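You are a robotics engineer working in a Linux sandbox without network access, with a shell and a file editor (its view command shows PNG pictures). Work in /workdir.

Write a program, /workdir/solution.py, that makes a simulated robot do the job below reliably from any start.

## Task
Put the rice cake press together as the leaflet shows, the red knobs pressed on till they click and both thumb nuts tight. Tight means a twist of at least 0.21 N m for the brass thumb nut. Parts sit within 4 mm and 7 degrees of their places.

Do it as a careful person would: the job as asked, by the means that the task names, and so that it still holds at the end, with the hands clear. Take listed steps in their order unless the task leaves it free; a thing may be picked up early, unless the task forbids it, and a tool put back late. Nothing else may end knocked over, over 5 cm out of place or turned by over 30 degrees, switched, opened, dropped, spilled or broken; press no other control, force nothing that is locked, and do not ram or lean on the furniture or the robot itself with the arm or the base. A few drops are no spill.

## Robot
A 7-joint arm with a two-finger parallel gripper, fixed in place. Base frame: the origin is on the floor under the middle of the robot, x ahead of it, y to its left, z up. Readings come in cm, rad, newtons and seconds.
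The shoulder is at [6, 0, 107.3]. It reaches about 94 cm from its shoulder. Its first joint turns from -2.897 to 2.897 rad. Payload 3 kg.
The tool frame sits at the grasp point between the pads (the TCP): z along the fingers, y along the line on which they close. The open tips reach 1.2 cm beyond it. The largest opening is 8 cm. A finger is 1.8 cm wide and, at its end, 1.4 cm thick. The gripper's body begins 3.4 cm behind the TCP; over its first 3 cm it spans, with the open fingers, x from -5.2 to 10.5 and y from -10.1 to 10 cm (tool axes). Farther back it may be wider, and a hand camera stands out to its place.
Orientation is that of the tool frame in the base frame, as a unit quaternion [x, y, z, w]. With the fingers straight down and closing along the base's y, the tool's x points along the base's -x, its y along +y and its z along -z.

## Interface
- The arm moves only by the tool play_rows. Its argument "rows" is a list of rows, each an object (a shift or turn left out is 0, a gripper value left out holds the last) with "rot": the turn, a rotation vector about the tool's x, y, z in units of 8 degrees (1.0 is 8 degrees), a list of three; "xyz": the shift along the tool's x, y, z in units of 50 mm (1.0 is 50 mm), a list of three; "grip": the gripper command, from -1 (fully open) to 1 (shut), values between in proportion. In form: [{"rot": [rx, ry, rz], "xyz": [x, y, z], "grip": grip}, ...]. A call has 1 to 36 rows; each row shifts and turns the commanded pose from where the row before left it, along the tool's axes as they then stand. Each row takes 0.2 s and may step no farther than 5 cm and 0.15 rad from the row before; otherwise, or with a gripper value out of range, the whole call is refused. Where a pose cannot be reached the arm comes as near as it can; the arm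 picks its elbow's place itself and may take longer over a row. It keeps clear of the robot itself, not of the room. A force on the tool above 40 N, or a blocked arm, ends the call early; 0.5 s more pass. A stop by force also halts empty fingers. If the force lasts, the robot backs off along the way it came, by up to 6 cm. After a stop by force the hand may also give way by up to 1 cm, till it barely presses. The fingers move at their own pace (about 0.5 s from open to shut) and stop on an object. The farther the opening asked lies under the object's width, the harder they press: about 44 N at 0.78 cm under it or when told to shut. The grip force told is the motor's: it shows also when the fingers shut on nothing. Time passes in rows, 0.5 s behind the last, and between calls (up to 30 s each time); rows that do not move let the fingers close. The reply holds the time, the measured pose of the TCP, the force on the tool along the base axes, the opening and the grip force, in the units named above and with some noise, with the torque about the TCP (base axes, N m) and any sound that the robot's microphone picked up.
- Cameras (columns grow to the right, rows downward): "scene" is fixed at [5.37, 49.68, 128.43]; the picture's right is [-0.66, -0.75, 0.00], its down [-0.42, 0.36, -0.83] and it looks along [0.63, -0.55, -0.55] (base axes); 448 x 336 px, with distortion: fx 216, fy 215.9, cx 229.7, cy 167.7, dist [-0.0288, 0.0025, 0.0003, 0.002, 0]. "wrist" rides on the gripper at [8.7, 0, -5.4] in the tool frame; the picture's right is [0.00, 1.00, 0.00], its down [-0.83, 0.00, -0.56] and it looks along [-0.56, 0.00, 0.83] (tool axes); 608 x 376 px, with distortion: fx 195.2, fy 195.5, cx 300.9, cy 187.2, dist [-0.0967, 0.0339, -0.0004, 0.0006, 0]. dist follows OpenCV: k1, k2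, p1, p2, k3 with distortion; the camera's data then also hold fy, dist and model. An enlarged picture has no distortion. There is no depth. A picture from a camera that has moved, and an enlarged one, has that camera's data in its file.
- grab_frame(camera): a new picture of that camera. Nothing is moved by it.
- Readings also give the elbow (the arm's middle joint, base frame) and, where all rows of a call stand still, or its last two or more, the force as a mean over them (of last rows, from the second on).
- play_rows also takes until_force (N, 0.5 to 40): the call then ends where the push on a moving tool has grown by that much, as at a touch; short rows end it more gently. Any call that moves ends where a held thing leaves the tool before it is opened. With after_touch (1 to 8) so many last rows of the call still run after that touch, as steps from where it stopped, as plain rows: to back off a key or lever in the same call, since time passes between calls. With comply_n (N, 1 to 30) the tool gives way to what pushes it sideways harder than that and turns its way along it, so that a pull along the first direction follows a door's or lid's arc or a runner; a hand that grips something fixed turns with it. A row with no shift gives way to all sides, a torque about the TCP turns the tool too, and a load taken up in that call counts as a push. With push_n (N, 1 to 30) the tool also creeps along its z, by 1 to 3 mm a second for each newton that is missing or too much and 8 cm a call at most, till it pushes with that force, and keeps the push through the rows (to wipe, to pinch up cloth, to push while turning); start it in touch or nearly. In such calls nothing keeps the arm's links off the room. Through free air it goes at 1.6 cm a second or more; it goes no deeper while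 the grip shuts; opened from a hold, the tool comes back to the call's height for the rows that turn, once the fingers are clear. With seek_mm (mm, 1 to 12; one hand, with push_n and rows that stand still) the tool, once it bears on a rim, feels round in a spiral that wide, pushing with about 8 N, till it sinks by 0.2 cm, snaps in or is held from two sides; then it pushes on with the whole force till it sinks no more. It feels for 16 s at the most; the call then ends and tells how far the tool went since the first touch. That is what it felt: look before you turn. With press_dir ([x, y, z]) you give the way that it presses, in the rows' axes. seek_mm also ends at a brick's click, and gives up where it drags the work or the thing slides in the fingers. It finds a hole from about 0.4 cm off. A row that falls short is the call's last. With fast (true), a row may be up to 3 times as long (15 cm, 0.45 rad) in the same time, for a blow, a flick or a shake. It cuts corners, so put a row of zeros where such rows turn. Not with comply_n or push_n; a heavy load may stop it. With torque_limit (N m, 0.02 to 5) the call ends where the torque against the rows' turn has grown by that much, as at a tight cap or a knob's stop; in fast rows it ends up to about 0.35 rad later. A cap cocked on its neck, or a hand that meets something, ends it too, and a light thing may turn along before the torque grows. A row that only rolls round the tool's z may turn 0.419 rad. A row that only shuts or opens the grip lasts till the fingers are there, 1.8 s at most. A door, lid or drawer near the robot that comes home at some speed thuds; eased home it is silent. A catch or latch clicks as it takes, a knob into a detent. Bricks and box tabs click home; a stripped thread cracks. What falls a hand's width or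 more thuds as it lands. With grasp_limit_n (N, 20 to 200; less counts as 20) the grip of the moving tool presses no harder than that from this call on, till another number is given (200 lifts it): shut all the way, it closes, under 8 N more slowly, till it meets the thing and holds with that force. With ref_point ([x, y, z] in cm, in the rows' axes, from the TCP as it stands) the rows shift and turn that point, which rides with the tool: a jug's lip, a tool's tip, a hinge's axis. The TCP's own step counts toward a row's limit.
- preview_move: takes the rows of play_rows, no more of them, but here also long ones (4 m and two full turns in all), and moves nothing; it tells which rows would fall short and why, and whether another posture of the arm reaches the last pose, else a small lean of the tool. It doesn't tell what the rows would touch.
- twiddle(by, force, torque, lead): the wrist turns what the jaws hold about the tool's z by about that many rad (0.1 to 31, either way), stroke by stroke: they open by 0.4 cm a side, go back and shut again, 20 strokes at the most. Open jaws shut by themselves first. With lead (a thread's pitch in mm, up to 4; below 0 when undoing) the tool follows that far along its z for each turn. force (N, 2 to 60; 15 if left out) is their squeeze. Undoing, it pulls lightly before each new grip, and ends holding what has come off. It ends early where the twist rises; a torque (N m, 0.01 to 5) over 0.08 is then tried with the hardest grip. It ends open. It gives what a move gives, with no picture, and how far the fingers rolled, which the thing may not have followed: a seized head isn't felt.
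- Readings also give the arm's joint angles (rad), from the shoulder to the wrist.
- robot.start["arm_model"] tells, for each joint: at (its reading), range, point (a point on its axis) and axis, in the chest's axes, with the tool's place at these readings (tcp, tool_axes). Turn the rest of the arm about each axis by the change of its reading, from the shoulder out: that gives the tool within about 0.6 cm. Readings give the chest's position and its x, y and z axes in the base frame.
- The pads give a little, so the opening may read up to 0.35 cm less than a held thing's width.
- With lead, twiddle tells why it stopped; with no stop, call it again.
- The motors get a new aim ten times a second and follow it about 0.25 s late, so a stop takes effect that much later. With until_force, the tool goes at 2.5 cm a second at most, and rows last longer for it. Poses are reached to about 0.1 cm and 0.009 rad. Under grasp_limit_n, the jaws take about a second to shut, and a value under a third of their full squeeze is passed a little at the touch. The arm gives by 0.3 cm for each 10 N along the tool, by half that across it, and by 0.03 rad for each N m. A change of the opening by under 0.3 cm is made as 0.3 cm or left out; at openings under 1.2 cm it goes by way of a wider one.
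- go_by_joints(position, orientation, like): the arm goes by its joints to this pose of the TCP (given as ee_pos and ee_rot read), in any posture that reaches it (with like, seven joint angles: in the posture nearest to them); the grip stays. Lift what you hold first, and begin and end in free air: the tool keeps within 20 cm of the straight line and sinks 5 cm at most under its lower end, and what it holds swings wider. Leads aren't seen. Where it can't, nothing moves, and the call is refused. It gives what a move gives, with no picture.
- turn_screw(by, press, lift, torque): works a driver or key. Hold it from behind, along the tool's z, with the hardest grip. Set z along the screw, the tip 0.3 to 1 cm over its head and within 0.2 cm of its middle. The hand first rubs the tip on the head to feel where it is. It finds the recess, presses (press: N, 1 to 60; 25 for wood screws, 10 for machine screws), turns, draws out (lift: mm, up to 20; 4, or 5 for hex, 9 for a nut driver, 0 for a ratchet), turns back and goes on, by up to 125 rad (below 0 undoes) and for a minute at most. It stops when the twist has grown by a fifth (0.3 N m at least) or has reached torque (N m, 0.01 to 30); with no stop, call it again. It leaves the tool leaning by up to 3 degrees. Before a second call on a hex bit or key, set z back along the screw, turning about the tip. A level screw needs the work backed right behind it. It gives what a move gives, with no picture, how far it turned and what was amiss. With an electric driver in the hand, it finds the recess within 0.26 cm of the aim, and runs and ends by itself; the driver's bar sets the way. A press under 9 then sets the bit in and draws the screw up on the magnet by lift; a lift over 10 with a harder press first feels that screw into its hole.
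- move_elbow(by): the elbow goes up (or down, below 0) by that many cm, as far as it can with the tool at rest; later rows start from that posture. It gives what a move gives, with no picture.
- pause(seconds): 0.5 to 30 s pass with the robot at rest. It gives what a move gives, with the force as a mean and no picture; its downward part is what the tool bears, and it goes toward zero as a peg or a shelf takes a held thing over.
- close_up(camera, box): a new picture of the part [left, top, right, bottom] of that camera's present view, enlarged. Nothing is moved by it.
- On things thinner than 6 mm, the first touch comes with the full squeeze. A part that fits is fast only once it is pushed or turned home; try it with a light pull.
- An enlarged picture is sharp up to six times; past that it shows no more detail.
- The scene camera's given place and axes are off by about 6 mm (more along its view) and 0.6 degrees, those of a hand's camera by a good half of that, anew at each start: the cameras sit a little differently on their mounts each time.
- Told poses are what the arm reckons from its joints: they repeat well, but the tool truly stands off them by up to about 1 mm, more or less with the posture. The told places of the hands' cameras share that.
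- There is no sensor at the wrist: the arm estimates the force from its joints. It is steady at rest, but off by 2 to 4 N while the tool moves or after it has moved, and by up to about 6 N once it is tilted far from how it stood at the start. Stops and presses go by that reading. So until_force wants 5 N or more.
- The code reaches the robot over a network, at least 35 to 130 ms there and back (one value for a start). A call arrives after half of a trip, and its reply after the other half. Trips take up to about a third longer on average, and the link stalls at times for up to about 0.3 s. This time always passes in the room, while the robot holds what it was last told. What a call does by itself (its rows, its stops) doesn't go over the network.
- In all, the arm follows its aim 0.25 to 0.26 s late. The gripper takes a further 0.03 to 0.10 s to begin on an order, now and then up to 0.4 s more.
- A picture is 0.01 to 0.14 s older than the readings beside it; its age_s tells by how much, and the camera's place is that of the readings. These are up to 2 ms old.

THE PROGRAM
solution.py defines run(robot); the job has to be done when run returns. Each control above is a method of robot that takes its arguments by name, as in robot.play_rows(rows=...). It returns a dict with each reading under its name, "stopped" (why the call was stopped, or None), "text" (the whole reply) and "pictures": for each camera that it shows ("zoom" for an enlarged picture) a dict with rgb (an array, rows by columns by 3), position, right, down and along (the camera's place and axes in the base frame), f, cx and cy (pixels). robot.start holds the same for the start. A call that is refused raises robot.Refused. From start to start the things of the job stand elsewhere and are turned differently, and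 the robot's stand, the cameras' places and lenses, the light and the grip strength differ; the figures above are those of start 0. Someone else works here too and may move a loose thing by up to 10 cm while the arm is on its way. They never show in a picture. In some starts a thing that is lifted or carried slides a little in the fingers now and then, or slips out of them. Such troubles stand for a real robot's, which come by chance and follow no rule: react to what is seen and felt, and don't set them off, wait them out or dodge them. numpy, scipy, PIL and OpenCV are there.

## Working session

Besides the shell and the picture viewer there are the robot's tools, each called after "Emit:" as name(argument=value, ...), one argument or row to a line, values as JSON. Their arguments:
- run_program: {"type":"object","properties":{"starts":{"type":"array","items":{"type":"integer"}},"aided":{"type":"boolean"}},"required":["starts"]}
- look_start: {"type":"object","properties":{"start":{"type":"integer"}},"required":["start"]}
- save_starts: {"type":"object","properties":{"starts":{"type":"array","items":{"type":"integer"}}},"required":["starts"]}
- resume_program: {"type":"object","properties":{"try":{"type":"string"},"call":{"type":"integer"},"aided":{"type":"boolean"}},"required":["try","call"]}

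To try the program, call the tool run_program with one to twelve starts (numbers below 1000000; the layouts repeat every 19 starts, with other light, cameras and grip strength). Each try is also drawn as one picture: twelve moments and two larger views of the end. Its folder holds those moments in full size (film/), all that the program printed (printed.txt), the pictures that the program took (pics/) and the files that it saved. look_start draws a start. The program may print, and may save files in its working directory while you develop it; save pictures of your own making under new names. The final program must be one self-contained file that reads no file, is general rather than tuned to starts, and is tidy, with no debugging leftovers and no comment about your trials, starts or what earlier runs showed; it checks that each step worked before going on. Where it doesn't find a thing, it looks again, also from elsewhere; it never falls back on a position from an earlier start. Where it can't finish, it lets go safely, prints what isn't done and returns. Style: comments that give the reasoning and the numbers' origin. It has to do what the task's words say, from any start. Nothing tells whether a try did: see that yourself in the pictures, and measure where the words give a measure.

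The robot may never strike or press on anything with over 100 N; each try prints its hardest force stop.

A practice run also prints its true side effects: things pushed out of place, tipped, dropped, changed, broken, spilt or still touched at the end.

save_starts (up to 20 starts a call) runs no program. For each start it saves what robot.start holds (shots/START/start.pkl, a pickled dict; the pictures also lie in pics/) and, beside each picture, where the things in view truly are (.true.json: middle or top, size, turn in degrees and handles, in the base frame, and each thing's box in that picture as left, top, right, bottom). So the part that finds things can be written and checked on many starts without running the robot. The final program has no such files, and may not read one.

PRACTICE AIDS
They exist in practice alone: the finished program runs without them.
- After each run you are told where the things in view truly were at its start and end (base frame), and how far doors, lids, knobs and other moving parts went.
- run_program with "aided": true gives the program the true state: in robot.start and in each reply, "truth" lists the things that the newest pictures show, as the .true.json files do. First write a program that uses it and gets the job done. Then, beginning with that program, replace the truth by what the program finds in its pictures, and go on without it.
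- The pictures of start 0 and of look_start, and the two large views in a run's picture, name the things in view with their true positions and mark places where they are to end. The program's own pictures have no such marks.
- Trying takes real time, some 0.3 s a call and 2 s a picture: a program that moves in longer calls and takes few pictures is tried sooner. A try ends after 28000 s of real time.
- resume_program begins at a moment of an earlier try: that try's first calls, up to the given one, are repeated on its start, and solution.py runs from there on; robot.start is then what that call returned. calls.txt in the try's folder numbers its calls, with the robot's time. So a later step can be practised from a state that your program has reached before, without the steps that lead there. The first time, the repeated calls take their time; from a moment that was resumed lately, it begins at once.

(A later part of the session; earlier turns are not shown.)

```bash
cd /workdir; sed -n 1,300p src/80_job.py
```

```text
# ---------------------------------------------------------------- handling parts

class Hands:
    """Takes parts up and sets them down."""

    def __init__(self, arm, eye, scout):
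        self.arm, self.eye, self.scout, self.room = arm, eye, scout, arm.room
        self.sight = None                   # where in the tool frame the camera last saw the load
        self.idle_drags = 0                 # drags in a row that moved nothing; after each, another way is tried

    def take(self, thing, choose):
        """Looks at a loose part and picks it up by the grasp that `choose` gives for what is seen."""
        arm, kind = self.arm, thing.kind
        planned, before = choose(), thing.pose.place
        self.scout.locate(thing, planned)
        grasp = choose()
        if grasp is None:
            # Where there was only just room, a millimetre of the closer look decides it the other way.
            if flat_distance(thing.pose.place, before) > 0.3:
                raise Trouble(f"the hand has no room at the {kind}")
            grasp = planned.shifted(thing.pose.place - before)
        log("grasp", kind, round(twist(grasp)), round(grasp.tilt), round(span(grasp), 1))  #dbg
        self.room.shunned.append(grasp)     # until it has worked
        self.close_on(thing, grasp)
        self.room.shunned.pop()
        arm.rise(4.0 if kind == "tube" else 1.5)                # off its peg, or off the table

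    def close_on(self, thing, grasp):
        """Comes down on a part and grips it."""
        arm, kind = self.arm, thing.kind
        # A part looks the same when turned about its axis, so its frame is made to match the hand's.
        if kind in REVERSIBLE and grasp.axis(2) @ thing.pose.axis(2) > 0.01:
            thing.pose = turned_over(kind, thing.pose)
        thing.pose = spun(thing.pose, grasp.axis(1))
        tips = grasp.place[2] - tips_under(grasp.tilt)
        width, opening = width_of(kind, None if thing.fallen else tips - thing.pose.place[2]), gape(kind)
        if kind in SLABS:                   # each finger halves the gap to the next bar
            opening = width + np.clip(self.room.without([thing]).gaps([grasp], finger_boxes(width), arm=False)[0], 0.25, 0.8)
        # With the tips just over the part, a last look tells whether it is still there.
        up = UP - grasp.axis(1)[2] * grasp.axis(1)
        near = thing.points()[np.linalg.norm(thing.points() - grasp.place, axis=1) < 6.0]
        over = grasp.shifted((near[:, 2].max() - tips + 0.5) / up[2] * up)
        arm.travel(over, rest=2, opening=opening)
        ways = (1,) if kind in SLABS or thing.fallen else (0, 1)        # a bar's ends are out of the picture
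        shifts = shifts_in(thing.pose.axis(0) * (0 in ways), thing.pose.axis(1), 0.5, 0.05)
        pose, support = fit([self.eye.between()], "fallen " + kind if thing.fallen else kind, thing.pose, ways, shifts)
        log("last look", (thing.pose.inv() * pose).place, round(support, 2))  #dbg
        if support < 0.3 or flat_distance(pose.place, thing.pose.place) > 0.3:
            raise Trouble(f"the {kind} has moved")
        arm.settle(over, within=0.08)
        if arm.lower(grasp.place[2], 0.3, 8.0, up) > 0.25:
            raise Trouble(f"the fingers met something on the way to the {kind}")
        arm.settle(grasp, within=0.06)
        arm.grip(0.0)
        log("gripped", kind, arm.opening, arm.reply["finger_force"])  #dbg
        if not -0.4 < arm.opening - width < 0.3:
            raise Trouble(f"the fingers did not close on the {kind}")
        # The pads have centred the part and turned it parallel to themselves.
        hold = arm.pose.inv() * thing.pose
        arm.load, arm.width = thing, width
        arm.hold = Pose(hold.place * [1, 0, 1], Rotation.from_rotvec(hold.turn.as_rotvec() * Y))
        if not thing.fallen:
            self.sight = self.see_load(arm.hold)

    def see_load(self, hold):
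        """The pose in the tool frame at which the camera sees the part in the fingers."""
        view = self.eye.between()
        expected = view.tool * hold
        pose, support = fit_upright(view, self.arm.load.kind, expected, -1.3, 0.6)
        change = expected.inv() * pose  #dbg
        log("hold", self.arm.load.kind, change.place, change.turn.as_rotvec(degrees=True)[1].round(1), round(support, 2), self.arm.opening, "SLID" * int(abs(change.place[2]) > 0.2))  #dbg
        return view.tool.inv() * pose if support > 0.3 else hold

    def check_hold(self):
        """Sees how the part has slid or pivoted in the fingers since the last look, and allows for it."""
        sight = self.see_load(self.sight)
        change = self.sight.inv() * sight
        self.arm.hold, self.sight = self.arm.hold * Pose(change.place * [1, 0, 1], change.turn), sight

    def free_spots(self, later):
        """Places for the part in the hand, the nearer and more open the sooner."""
        thing, bench = self.arm.load, self.scout.bench
        room, kind = self.room.without([thing]), thing.kind
        others = cKDTree(np.vstack([room.points(), later.points()])[:, :2])
        spots = []
        for x, y, yaw in itertools.product(range(-51, 52, 3), range(-21, 28, 3), (0, 45, 90, 135) if kind in SLABS else (0,)):
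            spot = bench * standing([x, y, 0.0], yaw)
            outline = spot.apply(SHELLS[kind][::5] * [1, 1, 0])
            free = min(others.query(outline[:, :2])[0].min(), room.leaflet_gap(outline).min() - 3.0)
            if free > (1.8 if kind in SLABS else 3.3) and 40 < flat_distance(spot.place, SHOULDER) < 78 and \
                    min(depth_in(room.table, point) for point in outline) > (1.5 if kind in SLABS else 4.5):
                spots.append((flat_distance(spot.place, self.arm.pose.place) - 6 * min(free, 10.0), spot))
        return [spot for _, spot in sorted(spots, key=lambda spot: spot[0])]

    def spot_for(self, hold, lean, later):
        """A free spot and the tool's pose there; if possible one where the part can be taken up again,
        even in the room `later`."""
        arm, kind = self.arm, self.arm.load.kind
        room, makeshift = self.room.without([arm.load]), None

        def allowed(tool):                  # the hand can tilt far over a lying part only if that points away from the robot
            return at_ease(tool) and (lean < 60 or abs(wrap(bearing((tool * arm.hold).axis(2)) - azimuth(tool.place))) < 25)

        for spot in self.free_spots(later):
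            tool, mark = best_pose(room, kind, spot, hold, twist(arm.pose), allowed)
            if mark > 0:
                makeshift = makeshift or (spot, tool)
                lying = standing(spot.place, bearing((tool * arm.hold).axis(2))) * laid(kind, lying_lean(kind))
                if all(best_pose(r, kind, spot, hold_for(kind, 0))[1] > (kind not in SLABS) for r in (room, later)) \
                        and (lean < 60 or fallen_grasp(room, Thing(kind, lying), 60.0) is not None):
                    return spot, tool
        if makeshift is None:
            raise Trouble("there is no free spot on the table")
        return makeshift

    def set_aside(self, later):
        """Stands the part in the hand on a free spot."""
        arm, thing, kind = self.arm, self.arm.load, self.arm.load.kind
        if not thing.fallen:
            self.check_hold()
        hold, lean = set_down(kind, arm.hold) if thing.fallen else (arm.hold, 0.0)
        spot, tool = self.spot_for(hold, lean, later)
        if thing.fallen:                    # the hand is carried upright, and tilted only over the spot
            arm.travel(self.scout.clear_of_all(Pose(tool.place, hand_down(tool.yaw))))
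        arm.travel(tool.shifted(1.0 * UP), rest=1)
        left = arm.lower(tool.place[2] - (0.6 if thing.fallen else 0.1))
        log("aside", kind, spot.place, round(left, 2), "tilt", round(tool.tilt), round(arm.pose.tilt), "lean", round(lean), "q", np.array(arm.reply["joint angles"]))  #dbg
        self.let_go()
        thing.pose = standing(spot.place, tool.yaw)
        arm.rise(max(height_of(kind) - TIPS[kind] + 0.8, 2.0), 0.6)
        if thing.fallen and not self.scout.inspect(thing):
            raise Trouble(f"the {kind} has rolled away")

    def drag(self, thing):
        """Draws a part that cannot be gripped toward the open, with shut fingertips on its top."""
        arm, before = self.arm, middle_of(thing.kind, thing.pose)
        drags = list(itertools.islice(drags_for(self.room, thing), 0, 3 * self.idle_drags + 1, 3))
        if not drags:
            raise Trouble(f"the hand cannot get at the {thing.kind}")
        tool, shift = drags[-1]
        arm.travel(tool.shifted(1.0 * UP), rest=1, opening=0.0)
        left = arm.lower(tool.place[2] - 0.8, 0.1, 6.0)
        if left > 0.15:
            stopped = arm.follow(line(arm.pose, arm.pose.shifted(shift), 0.3), push_n=5.0,
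                                 press_dir=arm.pose.turn.inv().apply(-UP).tolist())
            log("DRAG", thing.kind, shift, round(left, 2), stopped, arm.pose.place - tool.place, round(tool.tilt))  #dbg
        arm.rise(3.0)
        thing.pose = thing.pose.shifted(shift * 0.7)
        if not self.scout.inspect(thing):
            raise Trouble(f"the {thing.kind} has rolled away")
        self.idle_drags = (self.idle_drags + 1) * (flat_distance(before, middle_of(thing.kind, thing.pose)) < 1.0)

    def let_go(self):
        thing, self.arm.load = self.arm.load, None
        thing.pose = self.arm.pose * self.arm.hold
        self.arm.grip(gape(thing.kind))


# ---------------------------------------------------------------- the job

# what a round part goes onto, and the height of that thing's foot over the table
TARGETS = {"ring": ("cup", 1.3), "tamper": ("ring", 1.3), "tube": ("post", 0.0), "knob": ("pin", 1.3),
           "nut": ("post", 0.0)}
SEATED = {"tamper": "stem", "nut": "wheel"}     # parts that look different on their seats
# how far over its seat a nut meets its thread, a knob its catch, and a tube's rounded mouth may seem to be
PLAY = {"nut": 0.75, "knob": 0.15, "tube": 0.1}
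LEAD = 1.25                                 # mm, the pitch of the posts' M8 thread
TIGHT = 0.28                                # N m: the 0.21 asked for and the 0.07 that a mean of two readings may be off


class Job:
    def __init__(self, robot):
        self.robot = robot
        self.room = Room()
        self.arm = Arm(robot, self.room)
        self.eye = Eye(robot, self.arm)
        self.scout = Scout(robot, self.arm, self.eye, self.room)
        self.hands = Hands(self.arm, self.eye, self.scout)
        self.todo = [(kind, x) for kind, (places, _, _) in STEPS.items() for x in places]
        self.begun = None                   # the part that is on its guide at the next seat, but not yet home
        # A picture that shows nothing of what is sought may also leave an array empty.
        self.mishaps = (Trouble, robot.Refused, ValueError, IndexError, cv2.error)

    def seat(self, kind, x):
        return self.scout.base.pose * Pose([x, 0.0, STEPS[kind][2]])

    def room_for(self, kind):
        """The room with the press built up to this kind of part, and without the loose parts."""
        room = self.room.without([thing for thing in self.room.things if thing.kind in STEPS])
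        for other in list(STEPS)[:list(STEPS).index(kind) + 1]:
            room.things += [Thing(other, self.seat(other, x)) for x in STEPS[other][0]]
        return room

    # ------------------------------------------------------------ getting hold of the next part

    def move_aside(self, thing):
        self.hands.take(thing, lambda: any_grasp(self.room, thing, twist(self.arm.pose)))
        self.hands.set_aside(self.room_for(thing.kind))

    def fetch_early(self):
        """Moves the parts that the growing press would shut in, such as between itself and the leaflet."""
        for thing in [thing for kind in ROUND for thing in self.room.loose(kind)]:
            if thing not in self.room.things or flat_distance(thing.pose.place, self.scout.base.pose.place) > 32:
                continue
            later = self.room_for(thing.kind)
            for bold in (False, True):
                if any_grasp(later, thing, bold=bold) is not None:
                    break
                if any_grasp(self.room, thing, bold=bold) is not None:
                    log("EARLY", thing.kind, thing.pose.place)  #dbg
                    self.move_aside(thing)
                    break

    def in_the_way(self, thing):
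        """A loose part that has to go before the hand can get at this one, or None."""
        near = sorted((other for kind in ROUND for other in self.room.loose(kind) if other is not thing),
                      key=lambda other: flat_distance(other.pose.place, thing.pose.place))[:6]
        for count in (1, 2, 3):
            for group in itertools.combinations(near, count):
                if any_grasp(self.room.without(group), thing) is not None:
                    for other in group:
                        if any_grasp(self.room, other) is not None:
                            return other
        return None

    def clear(self, things):
        """Gets one of these parts to a better spot, or else what is in its way; failing that, drags one."""
        movable = itertools.chain((thing for thing in things if (thing.kind in ROUND or thing.fallen)
                                   and any_grasp(self.room, thing) is not None), filter(None, map(self.in_the_way, things)))
        thing = next(movable, None)
        log("CLEAR", things[0].kind, thing and thing.kind, thing and thing.pose.place)  #dbg
        if thing is None:
            self.hands.drag(things[self.hands.idle_drags % len(things)])
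        else:
            self.move_aside(thing)

    def tidy(self):
        """Stands up the fallen parts. One that is hemmed in can wait until it is due, unless it is near the press."""
        press = cKDTree(np.vstack([thing.points() for thing in self.room.things if thing.fitted])[:, :2])
        for _ in range(8):
            fallen = [thing for thing in self.room.things if thing.fallen and not thing.fitted and
                      (press.query(thing.points()[:, :2])[0].min() < 10.0 or any_grasp(self.room, thing) is not None)]
            if not fallen:
                return
            self.clear(fallen)

    def crowding(self, kind, seat):
        """The loose part that leaves the hand no room at a seat, or None."""
        def mark(gone):
            return max(best_pose(self.room.without(gone), kind, lowest(kind, seat, again=True), hold_for(kind, tilt))[1]
                       for tilt in tilts_for(kind))

        near = [thing for other in ROUND for thing in self.room.loose(other) if flat_distance(thing.pose.place, seat.place) < 18]
        if kind in SLABS or not near or not mark([]) <= 0 < mark(near):
            return None
        return max(near, key=lambda thing: mark([thing]) - flat_distance(thing.pose.place, seat.place) / 100)

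    def fetch(self, kind, x):
        """Picks up a part of this kind so that it can go to its seat, if need be by way of a better spot."""
        room, seat = self.room, self.seat(kind, x)
        for _ in range(6):
            crowding = self.crowding(kind, seat)
            things = [crowding] if crowding else sorted(room.loose(kind), key=lambda thing: flat_distance(thing.pose.place, SHOULDER))
            if not things:
                raise Trouble(f"no {kind} is to be seen")
            for thing in things:
                if thing.kind == kind and grasp_for_seat(room, thing, seat) is not None:
                    return self.hands.take(thing, lambda: grasp_for_seat(room, thing, seat, twist(self.arm.pose)))
            self.clear(things)
        raise Trouble(f"the hand cannot get at any {kind}")

    # ------------------------------------------------------------ fitting it

    def aim(self, kind, x):
        """Measures the seat of the part in the hand and goes over it; returns the part's pose there."""
        arm, scout = self.arm, self.scout
        seat = self.seat(kind, x)
        tool, mark = best_pose(self.room.without([arm.load]), kind, lowest(kind, seat), arm.hold, twist(arm.pose))
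        if tool is None:
            raise Trouble(f"the seat of the {kind} is out of reach")
        if kind in SLABS:
            scout.measure_posts(tool.turn)
            seat = self.seat(kind, x)
            seat = standing(seat.place, wrap(seat.yaw, tool.yaw - 90, 180))
        else:
            feature, foot = TARGETS[kind]
            found = scout.measure(feature, scout.base.pose * Pose([x, 0.0, foot]), tool.turn)
            seat = standing(at_height(found.place, seat.place[2]), tool.yaw)
        log("aim", kind, round(twist(tool)), round(tool.tilt), round(mark, 2))  #dbg
        self.hands.check_hold()
        arm.travel(self.tool_at(seat, STEPS[kind][1][0] + 1.5), rest=2)
        self.hands.check_hold()
        return seat

    def tool_at(self, seat, level):
        """The tool's pose that has its load over a seat, with its foot `level` over the table."""
        return Pose(at_height(seat.place, TABLE + level), seat.turn) * self.arm.hold.inv()
```

```bash
cd /workdir; sed -n 301,600p src/80_job.py; cat dev/tail.py
```

```text
    def slide(self, z):
        """Lowers the part along what it is on until the TCP is at `z`; returns what is left of the way.

        Rubbing can stop the arm too, so it goes on for as long as it gains ground.
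        """
        arm = self.arm
        while arm.pose.place[2] - z > 0.12:
            before = arm.pose.place[2]
            arm.lower(z, 0.4 if before - z > 0.7 else 0.1, 10.0)
            if before - arm.pose.place[2] < 0.1:
                break
        return arm.pose.place[2] - z

    def level(self):
        """Turns the bar in the hand level about its higher end."""
        arm, bar = self.arm, self.arm.pose * self.arm.hold
        ends = bar.apply(POSTS)[:, 2]
        log("level", round(np.ptp(ends), 2), arm.reply["force"])  #dbg
        if np.ptp(ends) > 0.3:
            arm.move(standing(at_height(bar.place, ends.max()), bar.yaw) * arm.hold.inv(), 0.15, rest=1)

    def slide_bar(self, seat):
        """Takes a bar down its posts. If one end lags, the bar pivots between the pads and wedges at
        about 4 degrees; it comes free when it is turned back."""
        home = seat.place[2] - TABLE
        for _ in range(6):
            self.slide(self.tool_at(seat, home + 0.4).place[2])
            left = self.slide(self.tool_at(seat, home - 0.05).place[2])
            log("home", self.arm.load.kind, round(left, 2), self.arm.reply["force"])  #dbg
            if left < 0.3:
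                return
            for _ in range(2):
                self.hands.check_hold()
                self.level()

    def thread(self, seat, level):
        """Gets the part in the hand onto what it meets `level` over the table; returns whether it is on."""
        arm, kind = self.arm, self.arm.load.kind
        ends = POSTS if kind in SLABS else np.zeros((1, 3))

        def depth():
            return TABLE + level - (arm.pose * arm.hold).apply(ends)[:, 2].max()

        if depth() > 0.25:
            return True
        over = self.tool_at(seat, level + (0.35 if kind in SLABS else 0.2))
        if self.slide(over.place[2]) < 0.3:
            arm.settle(over, arm.hold.apply(ends), 0.06 if kind in SLABS else 0.03 if kind == "ring" else 0.045)
        arm.lower(self.tool_at(seat, level - (0.6 if kind in SLABS else 0.45)).place[2], 0.07)
        if kind in SLABS:
            # An end that catches is not felt, since the bar pivots between the pads; but it is seen.
            self.hands.check_hold()
            for radius in (0.12, 0.2, 0.3):
                log("thread", kind, level, "depth", round(depth(), 2))  #dbg
                if depth() < 0.25:
                    log("STIR", radius)  #dbg
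                    arm.stir(radius, 0.4)
                    self.hands.check_hold()
                else:  #dbg
                    break  #dbg
            if depth() > 0.25:
                self.level()
        elif depth() < 0.25:
            log("thread", kind, level, "depth", round(depth(), 2))  #dbg
            arm.push(8.0, 3, seek_mm=3.0)
            log("SOUGHT", kind, (seat.inv() * arm.pose * arm.hold).place, (seat.inv() * arm.pose * arm.hold).turn.as_rotvec(degrees=True), round(depth(), 2))  #dbg
        return depth() > 0.25

    def lower_home(self, seat):
        """Takes the part in the hand down its guide and lets go; a nut goes only as far as its thread."""
        arm, thing = self.arm, self.arm.load
        _, meets, home = STEPS[thing.kind]
        guided = all(self.thread(seat, level) for level in meets)
        if guided and thing.kind in SLABS:
            self.slide_bar(seat)
        elif guided:
            # It goes down as far as the hand has room, and slides what is left.
            stops = [self.tool_at(seat, home + z) for z in np.arange(0.0, 4.0, 0.2)]
            stop = stops[int(np.argmax(self.room.without([thing]).gaps(stops, HAND) > 0.35))]
            self.slide(stop.place[2] + PLAY.get(thing.kind, 0.0) + 0.4)
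            left = self.slide(stop.place[2] - 0.05)
            log("home", thing.kind, round(stop.place[2] - stops[0].place[2], 2), round(left, 2), arm.reply["force"])  #dbg
            if thing.kind == "knob":
                self.press()
            elif left > PLAY.get(thing.kind, 0.0) + 0.3:
                arm.push(8.0, 3, seek_mm=2.0)
                log("SOUGHT low", thing.kind, round(arm.pose.place[2] - stop.place[2], 2))  #dbg
        self.hands.let_go()

    def press(self):
        """Presses on the knob, harder step by step, until it clicks."""
        arm = self.arm
        for force in (10.0, 15.0, 20.0, 25.0, 30.0):
            if "snap" not in arm.heard:
                arm.push(force, 8)
                log("press", force, arm.pose.place[2], arm.reply["force"])  #dbg
        arm.push(2.0, 5)
        if "snap" not in arm.heard:         # the push ends at 30 N; the arm stops by itself at 40
            arm.lower(arm.pose.place[2] - 1.3, 0.05, 34.0)
            arm.push(2.0, 5)

    def find_on_guide(self, thing, seat):
        """Looks for a part on its seat and above it, up to where it was let go; returns its pose or None."""
        arm, kind = self.arm, thing.kind
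        highest = max(thing.pose.place[2] - seat.place[2], 0.0) + 0.6
        if flat_distance(arm.pose.place, seat.place) > 1.5 or arm.pose.place[2] > thing.pose.place[2] + height_of(kind) + 3.0:
            over = seat.shifted((highest + height_of(kind) - TIPS[kind]) * UP)
            arm.travel(self.seat_grasp(thing, over), rest=2, opening=gape(kind))
        view, seat = self.eye.between(), standing(seat.place, wrap(seat.yaw, arm.pose.yaw - 90, 180) if kind in SLABS else arm.pose.yaw)
        fits = [fit_upright(view, SEATED.get(kind, kind), seat.shifted(z * UP), -0.4, 0.9) for z in np.arange(0.0, highest, 1.2)]
        # A tube's wall fits at any height; so the lowest of the fits that are about as good is taken.
        pose, support = max(fits, key=lambda found: found[1] - 0.04 * found[0].place[2])
        log("after", kind, (seat.inv() * pose).place, round(support, 2), (seat.inv() * pose).turn.as_rotvec(degrees=True)[1].round(1))  #dbg
        return pose if support > 0.3 else None

    def seat_grasp(self, thing, pose):
        """A grasp on a part that is at this pose on its guide."""
        for tilt in tilts_for(thing.kind):
            tool, mark = best_pose(self.room.without([thing]), thing.kind, pose, hold_for(thing.kind, tilt), twist(self.arm.pose))
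            if mark > 0:
                return tool
        raise Trouble(f"the hand has no room at the seat of the {thing.kind}")

    def bring_home(self, thing, seat):
        """Works a part down its guide, with a new grip each time, until it is seen on its seat."""
        arm, kind = self.arm, thing.kind
        for _ in range(4):
            if arm.load is not None:
                self.lower_home(seat)
            pose = self.find_on_guide(thing, seat)
            if pose is None:
                self.begun = None
                self.scout.lose(thing)
                raise Trouble(f"the {kind} is not seen on its seat")
            # The job allows 4 mm; the camera tells a height to 1.5 mm.
            if pose.place[2] - seat.place[2] < 0.25 + PLAY.get(kind, 0.0) and (kind != "knob" or "snap" in arm.heard):
                thing.pose, self.begun = seat, None
                return
            log("REGRIP", kind)  #dbg
            thing.pose = pose
            if kind == "tube" and pose.place[2] < lowest(kind, seat).place[2]:
                pose = lowest(kind, seat, again=True)
            self.hands.close_on(thing, self.seat_grasp(thing, standing(pose.place, pose.yaw)))
            arm.rise(0.3, 0.1)
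        raise Trouble(f"the {kind} sticks on its way down")

    def twist_of(self, tool):
        """The twist that the nut between the jaws withstands.

        The pads pass on most just after they lie flat on two of its twelve sides, so they are turned by a
        twelfth of a turn. The reading is noisy and drifts with the joints' angles; so the same turn is
        made with open jaws first, and two readings in a row are averaged.
        """
        arm, steps = self.arm, np.arange(9)
        readings = np.zeros((2, len(steps)))
        for row, opening in zip(readings, (gape("nut"), 0.0)):
            arm.move(tool, rest=1)
            arm.settle(tool, within=0.05)
            arm.grip(opening)
            for step in steps:
                arm.move(arm.pose.nudged(np.append(np.zeros(5), 0.06)), rest=2)
                row[step] = arm.reply["moment"][2]
        arm.grip(gape("nut"))
        twists = readings[1] - np.polyval(np.polyfit(steps, readings[0], 1), steps)
        log("twist", round(twist(tool)), round((twists[1:] + twists[:-1]).max() / 2, 2), readings[0], twists)  #dbg
        return (twists[1:] + twists[:-1]).max() / 2

    def screw(self, nut):
        """Turns down the nut, which is on its thread, until it is seen on the bar and felt to be tight."""
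        arm = self.arm
        for _ in range(8):
            yaw = azimuth(nut.pose.place) + max(twist(arm.pose), TWIST[0] + 30.0)      # with room to turn on
            tool = standing(nut.pose.place, yaw) * hold_for("nut", 0).inv()
            if flat_distance(arm.pose.place, tool.place) > 0.5 or arm.pose.place[2] > tool.place[2] + 1.5:
                tool = best_pose(self.room.without([nut]), "nut", nut.pose, hold_for("nut", 0))[0]
                arm.travel(tool.shifted(3.0 * UP), rest=2, opening=gape("nut"))
            pose = self.find_on_guide(nut, nut.pose)
            if pose is None:
                raise Trouble("the nut is not seen on its post")
            height = pose.place[2] - nut.pose.place[2]
            tool = tool.shifted(max(height, 0.0) * UP)
            arm.settle(tool, within=0.05)
            if height < 0.15 and arm.stalled and self.twist_of(tool) > TIGHT:
                return
            arm.twiddle(by=31.0, force=15.0, torque=0.3, lead=LEAD)
        raise Trouble("the nut does not get tight")

    # ------------------------------------------------------------ the whole of it

    def begin(self, thing):
        """Takes up a part as begun if it is upright over the seat that is due, and low enough to be guided."""
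        kind, x = self.todo[0]
        if (thing.kind == kind and flat_distance(thing.pose.place, self.seat(kind, x).place) < 0.8
                and thing.pose.axis(2)[2] > 0.95 and thing.pose.place[2] < TABLE + STEPS[kind][1][0] - 0.1):
            self.begun, thing.fitted, thing.fallen = thing, True, False
        return thing is self.begun

    def free_hand(self):
        """Gets the hand out and empty."""
        arm, thing = self.arm, self.arm.load
        if thing is None:
            arm.grip(min(arm.opening + 1.0, 8.0))
        else:
            thing.pose = arm.pose * arm.hold
            if self.begin(thing):           # pulling it back up could jam it
                self.hands.let_go()
            elif not arm.holding():
                self.scout.lose(thing)
                arm.load = None
        arm.back_out()
        if arm.load is not None:
            self.hands.set_aside(self.room_for(thing.kind))

    def insist(self, action):
        """Does something; after each trouble anew, with an empty hand and a new look over the table."""
        for attempt in range(10):
            try:
                if attempt:
                    self.free_hand()
                    if self.scout.explored:
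                        self.scout.survey()
                return action()
            except self.mishaps as trouble:
                print(f"Looking again, since {trouble}.")
                log("TROUBLE", trouble, self.arm.pose.place, self.arm.opening, "" if isinstance(trouble, Trouble) else traceback.format_exc())  #dbg
                last = trouble
        raise Trouble(last)

    def fit_part(self, kind, x):
        """Gets a part of this kind onto the seat at `x` along the base."""
        seat = self.seat(kind, x)
        if self.begun is None and not any(map(self.begin, self.room.loose(kind))):
            self.tidy()
            self.fetch_early()
            self.fetch(kind, x)
            seat, self.arm.heard = self.aim(kind, x), ""
            if not self.thread(seat, STEPS[kind][1][0]):
                raise Trouble(f"the {kind} did not go on")
            self.begun, self.arm.load.fitted = self.arm.load, True
        thing = self.begun
        self.bring_home(thing, seat)
        return thing

    def step(self, kind, x):
        thing = self.insist(lambda: self.fit_part(kind, x))
        if kind == "nut":
            # Tightening the second nut may settle the bar under the first, so that one is then tried again.
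            for nut in [thing] + [other for other in self.room.things if other.kind == kind and other.fitted and other is not thing]:
                self.insist(lambda: self.screw(nut))
        self.arm.back_out(max(height_of(kind) - TIPS[kind] + 0.8, 2.0))

    def build(self):
        if not self.scout.explored:  #dbg
            self.insist(self.scout.explore)  #dbg
        self.insist(self.scout.explore)  #fin
        while self.todo:
            self.step(*self.todo[0])
            del self.todo[0]

    def withdraw(self):
        """Leaves the hand empty and clear of everything."""
        arm = self.arm
        try:
            if self.todo:
                self.free_hand()
        except self.mishaps:
            if arm.load is not None:        # no free spot could be reached, so it is set on what is under it
                arm.follow(line(arm.pose, Pose(at_height(arm.pose.place, TABLE), arm.pose.turn), 0.4), until_force=7.0)
                self.hands.let_go()
        arm.back_out(8.0)


def run(robot):
    job = Job(robot)
    try:
        job.build()
        print("The press is put together: the knobs have clicked and both nuts are tight.")
    except job.mishaps as trouble:
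        print(f"Giving up, since {trouble}. Not done: {', '.join(kind for kind, _ in job.todo)}.")
    job.withdraw()


# ================================================================ development only
import pickle, time, os, sys, traceback, json
np.set_printoptions(suppress=True, linewidth=250, precision=2)
DEV = dict(calls=0, t=0.0, n=0, f=None)

def log(*a):
    if DEV['f'] is None: DEV['f'] = open('log.txt', 'w')
    print('%4d %5.0f' % (DEV['calls'], DEV['t']), *a, file=DEV['f'], flush=True)

def log_reply(r):
    DEV['t'] = r['t']
    extra = {k: v for k, v in r.items() if k not in ('stopped', 'text', 't', 'ee_pos', 'ee_rot', 'force', 'moment', 'grip_width', 'finger_force', 'joint angles', 'elbow', "joints allow a turn about the tool's z of", 'chest position', 'chest axes', 'pictures', 'arm_model', 'truth', 'mean force')}
    extra = {k: v for k, v in extra.items() if 'times; it has' not in k and not k.startswith('stopped in') and k != 'stops so far'}
    if r['stopped'] or extra: log('   !', (r['stopped'] or '')[:70], r['ee_pos'], r['force'], r['grip_width'], extra)

def tilt_of(p): return float(np.degrees(np.arcsin(p.axis(2) @ heading(p.yaw))))

def slim(v):
    w = View.__new__(View); w.__dict__.update(v.__dict__); w.image = np.clip(v.image * 80, 0, 255).astype(np.uint8); return w.__dict__ | dict(camera=(v.camera.place, v.camera.turn.as_quat()), tool=(v.tool.place, v.tool.turn.as_quat()))

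def keep(tag, views):
    os.makedirs('views', exist_ok=True)
    pickle.dump([slim(v) for v in views], open('views/%04d_%s.pkl' % (DEV['calls'], tag.replace(' ', '_')), 'wb'))

_find_fallen = find_fallen
def find_fallen(views, kind, floor, others):
    out = _find_fallen(views, kind, floor, others); ims = []; os.makedirs('fits', exist_ok=True)
    for v in views:
        im = (v.image * np.array([160, 120, 76]) * .85).clip(0, 255).astype(np.uint8)[..., ::-1].copy()
        for p in Trace(v, 'fallen ' + kind, out[0]).pixels: cv2.circle(im, (int(round(p[0])), int(round(p[1]))), 1, (255, 0, 255), -1)
        ims.append(cv2.resize(im, (400, 248), interpolation=cv2.INTER_AREA))
    cv2.imwrite('fits/%04d_inspect_%s_%d.jpg' % (DEV['calls'], kind.replace(' ', ''), floor.place[2] - TABLE), np.hstack(ims))
    return out

_fit = fit
def fit(views, kind, pose, free, *a, **k):
    out = _fit(views, kind, pose, free, *a, **k)
    if len(a) < 2 and 'reaches' not in k:
        os.makedirs('fits', exist_ok=True); v = views[0]
        im = (v.image * np.array([160, 120, 76]) * .85).clip(0, 255).astype(np.uint8)[..., ::-1].copy()
        for p in Trace(v, kind, out[0]).pixels: cv2.circle(im, (int(round(p[0])), int(round(p[1]))), 1, (255, 0, 255), -1)
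        name = 'fits/%04d_%s_%s' % (DEV['calls'], sys._getframe(1).f_code.co_name, kind.replace(' ', ''))
        cv2.imwrite(name + '.jpg', im)
        pickle.dump((slim(v), kind, (pose.place, pose.turn.as_quat()), (out[0].place, out[0].turn.as_quat()), out[1]), open(name + '.pkl', 'wb'))
    return out

class Counted:
    def __init__(s, r): s.r = r; s.start = r.start; s.Refused = r.Refused
    def __getattr__(s, name):
        f = getattr(s.r, name)
        def g(**k):
            DEV['calls'] += 1
            return f(**k)
        return g

def P(p): return None if p is None else (p.place, p.turn.as_quat())
def UN(p): return None if p is None else Pose(p[0], Rotation.from_quat(p[1]))
def save(job, name):
    r = job.room; os.makedirs('state', exist_ok=True)
    pickle.dump(dict(calls=DEV['calls'], things=[{**t.__dict__, 'pose': P(t.pose)} for t in r.things], leaflets=[(P(p), w) for p, w in [r.leaflet] * (r.leaflet is not None)], clutter=r.clutter, table=r.table,
                     mount=P(job.eye.mount), wood=job.eye.wood, lens=job.eye.lens, bench=P(job.scout.bench)), open('state/%s.pkl' % name, 'wb'))
    log('=====', name)

def load(robot, path):
    d = pickle.load(open(path, 'rb')); DEV['calls'] = d['calls']
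    robot.start = dict(robot.start, pictures=dict(wrist=d['lens']))
    job = Job(robot); r = job.room
    for t in d['things']:
        th = Thing(t['kind'], None); th.__dict__.update(t); th.pose = UN(t['pose']); r.things.append(th)
    r.leaflet = [(UN(p), w) for p, w in d['leaflets']][0]; r.clutter = d['clutter']; r.table = d['table']
    job.eye.mount = UN(d['mount']); job.eye.wood = d['wood']; job.scout.bench = UN(d['bench']); job.scout.base = [t for t in r.things if t.kind == 'base'][0]
    job.scout.explored = True; job.scout.surveys = 1; del job.todo[:NAMES.index(os.path.basename(path)[:-4])]
    return job

_Job, _run, _step = Job, run, Job.step
NAMES = [k.replace(' ', '') + str(i) for k in STEPS for i, x in enumerate(STEPS[k][0])]
class Until(BaseException): pass
def step(job, k, x):
    name = NAMES[-len(job.todo)]; save(job, name)
    if UNTIL == name: raise Until()
    _step(job, k, x)
    if len(job.todo) == 1: log('DONE')
Job.step = step
def run(robot):
    global Job
    robot = Counted(robot); t0 = time.time()
    try:
        if RESUME:
            job = load(robot, RESUME); Job = lambda r: job
        _run(robot)
    except Until: pass
    except Exception as e:
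        log(traceback.format_exc()); print('FAILED', repr(e))
    log('real', round(time.time() - t0), 'cpu', round(time.process_time()))
```

```bash
cd /workdir; cp -r src src_bak9; for f in src/*.py; do awk -v f=$(basename $f) 'length>120 && !/#dbg$/ {print f":"NR": "$0}' $f; done; cat dev/sub.py
```

```text
45_find.py:26:     for (a, _), (b, _) in itertools.combinations(plan.peaks(dark * (plan.around(plan.wood(), 0.7, 0.9) > 0.5), 0.5, 1.0), 2):
45_find.py:28:             left, strip, right = (plan.sample(red, np.linspace(a, b, 30) + y * heading(bearing(b - a) + 90)) for y in (-2.2, 0, 2.2))
45_find.py:58:     on_table = cv2.fillConvexPoly(np.zeros(on_base.shape, np.uint8), ((table - plan.corner[:2]) / plan.step).astype(np.int32), 1)
45_find.py:61:     outline = max(cv2.findContours(paper, cv2.RETR_EXTERNAL, cv2.CHAIN_APPROX_NONE)[0], key=cv2.contourArea, default=None)
47_fallen.py:22:     solid = cv2.erode(cv2.fillPoly(np.zeros((600, 150), np.uint8), [(50 * section + [0, 25]).astype(np.int32)], 1), np.ones((5, 5)))
47_fallen.py:24:     rays = edges[:, :1] + np.arange(0.1, 6.0, 0.1)[:, None] * (sight / np.linalg.norm(sight, axis=1, keepdims=True))[:, None]
47_fallen.py:37:             edges.append(straight(centre - run, centre + run, a * axes[i] + b * axes[j], spacing=0.6 if along == 0 else 0.25))
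47_fallen.py:78:         agree += hollow * max(sight @ end.axis(2) / np.linalg.norm(sight), 0.0) ** 2 * (0.8 - red[:2].mean() / red[2:].mean())
47_fallen.py:109:         pose, support = fit(views, "fallen " + kind, pose, range(6 if kind in SLABS else 5), reaches=(0.45, 0.3, 0.15, 0.1, 0.1))
47_fallen.py:110:         return pose, support * all(np.linalg.norm(middle_of(kind, pose) - middle_of(kind, other.pose)) > 1.0 for other in others)
47_fallen.py:114:         fits += [refined(fit(views, kind, floor.shifted(z * UP), (0, 1), shifts_in(X, Y, 3.0, 0.15), 0.15, (0.3, 0.15))[0])
47_fallen.py:116:     for _ in range(2):                      # a glint may have been taken for an edge; so the fit is also begun beside it
47_fallen.py:135:         scores.append(cv2.filter2D(field.astype(np.float32), -1, (on / on.sum() - beside / beside.sum()).astype(np.float32)))
47_fallen.py:153:         free = cv2.fillConvexPoly(np.zeros(plan.seen.shape, np.uint8), cells(np.insert(room.table, 2, TABLE, axis=1)), 1)
47_fallen.py:163:             # How far the part reaches from its middle, and the area (cm2) that it shows at least when it lies in the open
47_fallen.py:167:             sights = [(standing(at_height(place, TABLE)), min(score, 1.0)) for place, score in plan.peaks(shown, 0.2, radius + 1)]
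50_room.py:154:         return np.max([z * np.sin(lean) - y * np.cos(lean), np.abs(x) - width / 2, z + TABLE - LEAFLET_TOP, y - 20.0], axis=0)
50_room.py:195:         return self.leaflet_gap(sight).min() < 0 or bool(press and cKDTree(np.vstack(press)).query(sight)[0].min() < 0.9)
55_grasps.py:30:     """A tube is let go a little over its seat, since the post would meet the palm; `again`, it is held nearer its top."""
55_grasps.py:120:             holds.append((hold, set_down(kind, hold)[1] + 5 * np.sum(np.abs(place))))   # a deep grip is worth a few degrees
55_grasps.py:183:         return 3 * min(gaps[:4]) + np.mean(gaps) - (flat_distance(middle, SHOULDER) > 70) * 3.0 * way @ heading(azimuth(middle))
55_grasps.py:185:     for way, length in itertools.product(sorted(map(heading, range(0, 360, 15)), key=openness, reverse=True), (6.0, 2.0)):
60_arm.py:27:     count = max(1, int(np.ceil(max(length / 3.5, (np.radians(abs(change[0] + change[3])) + np.linalg.norm(lean)) / 0.13))))
60_arm.py:62:         rows = [{"xyz": (step.place / 5).tolist(), "rot": (step.turn.as_rotvec(degrees=True) / 8).tolist()} for step in steps]
60_arm.py:199:             self.follow(line(self.pose, self.pose.shifted((z - self.pose.place[2]) / up[2] * up), step), until_force=force)
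70_scout.py:144:             places.sort(key=lambda found: (0 if lost is None else flat_distance(found[0].place, lost.place) / 100) - found[1])
70_scout.py:210:                 sights += [(flat_distance(place, view.place) / (view.place[2] - foot), Thing(kind, standing(place), score))
70_scout.py:211:                            for place, score in find_round(view, kind, foot, view.place if middle is None else middle, half, possible)]
70_scout.py:230:             if any(thing.fallen and flat_distance(middle_of(kind, thing.pose), new.pose.place) < 4.0 for thing in unseen):
70_scout.py:265:         pose, support = fit([view], kind, thing.pose, (0, 1, 5) if kind in SLABS else (0, 1), shifts_in(X, Y, 0.6, 0.05))
70_scout.py:282:         found, support = max((fit([view], feature, pose, (0, 1), shifts_in(X, Y, half, 0.04)) for half in (0.2, 0.5, 1.2)),
80_job.py:40:             opening = width + np.clip(self.room.without([thing]).gaps([grasp], finger_boxes(width), arm=False)[0], 0.25, 0.8)
80_job.py:88:         for x, y, yaw in itertools.product(range(-51, 52, 3), range(-21, 28, 3), (0, 45, 90, 135) if kind in SLABS else (0,)):
80_job.py:103:         def allowed(tool):                  # the hand can tilt far over a lying part only if that points away from the robot
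80_job.py:104:             return at_ease(tool) and (lean < 60 or abs(wrap(bearing((tool * arm.hold).axis(2)) - azimuth(tool.place))) < 25)
80_job.py:170: TIGHT = 0.28                                # N m: the 0.21 asked for and the 0.07 that a mean of two readings may be off
80_job.py:231:                                    and any_grasp(self.room, thing) is not None), filter(None, map(self.in_the_way, things)))
80_job.py:255:         near = [thing for other in ROUND for thing in self.room.loose(other) if flat_distance(thing.pose.place, seat.place) < 18]
80_job.py:265:             things = [crowding] if crowding else sorted(room.loose(kind), key=lambda thing: flat_distance(thing.pose.place, SHOULDER))
80_job.py:406:         if flat_distance(arm.pose.place, seat.place) > 1.5 or arm.pose.place[2] > thing.pose.place[2] + height_of(kind) + 3.0:
80_job.py:409:         view, seat = self.eye.between(), standing(seat.place, wrap(seat.yaw, arm.pose.yaw - 90, 180) if kind in SLABS else arm.pose.yaw)
80_job.py:410:         fits = [fit_upright(view, SEATED.get(kind, kind), seat.shifted(z * UP), -0.4, 0.9) for z in np.arange(0.0, highest, 1.2)]
80_job.py:419:             tool, mark = best_pose(self.room.without([thing]), thing.kind, pose, hold_for(thing.kind, tilt), twist(self.arm.pose))
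80_job.py:548:             for nut in [thing] + [other for other in self.room.things if other.kind == kind and other.fitted and other is not thing]:
def sub(p, a, b, n=1):
    s=open('/workdir/src/'+p).read(); assert s.count(a)>=1, (p,a); assert n!=1 or s.count(a)==1,(p,a,s.count(a)); open('/workdir/src/'+p,'w').write(s.replace(a,b))
def between(p, a, b, new):
    s=open('/workdir/src/'+p).read(); i=s.index(a); j=s.index(b,i) if b else len(s); open('/workdir/src/'+p,'w').write(s[:i]+new+s[j:])
```

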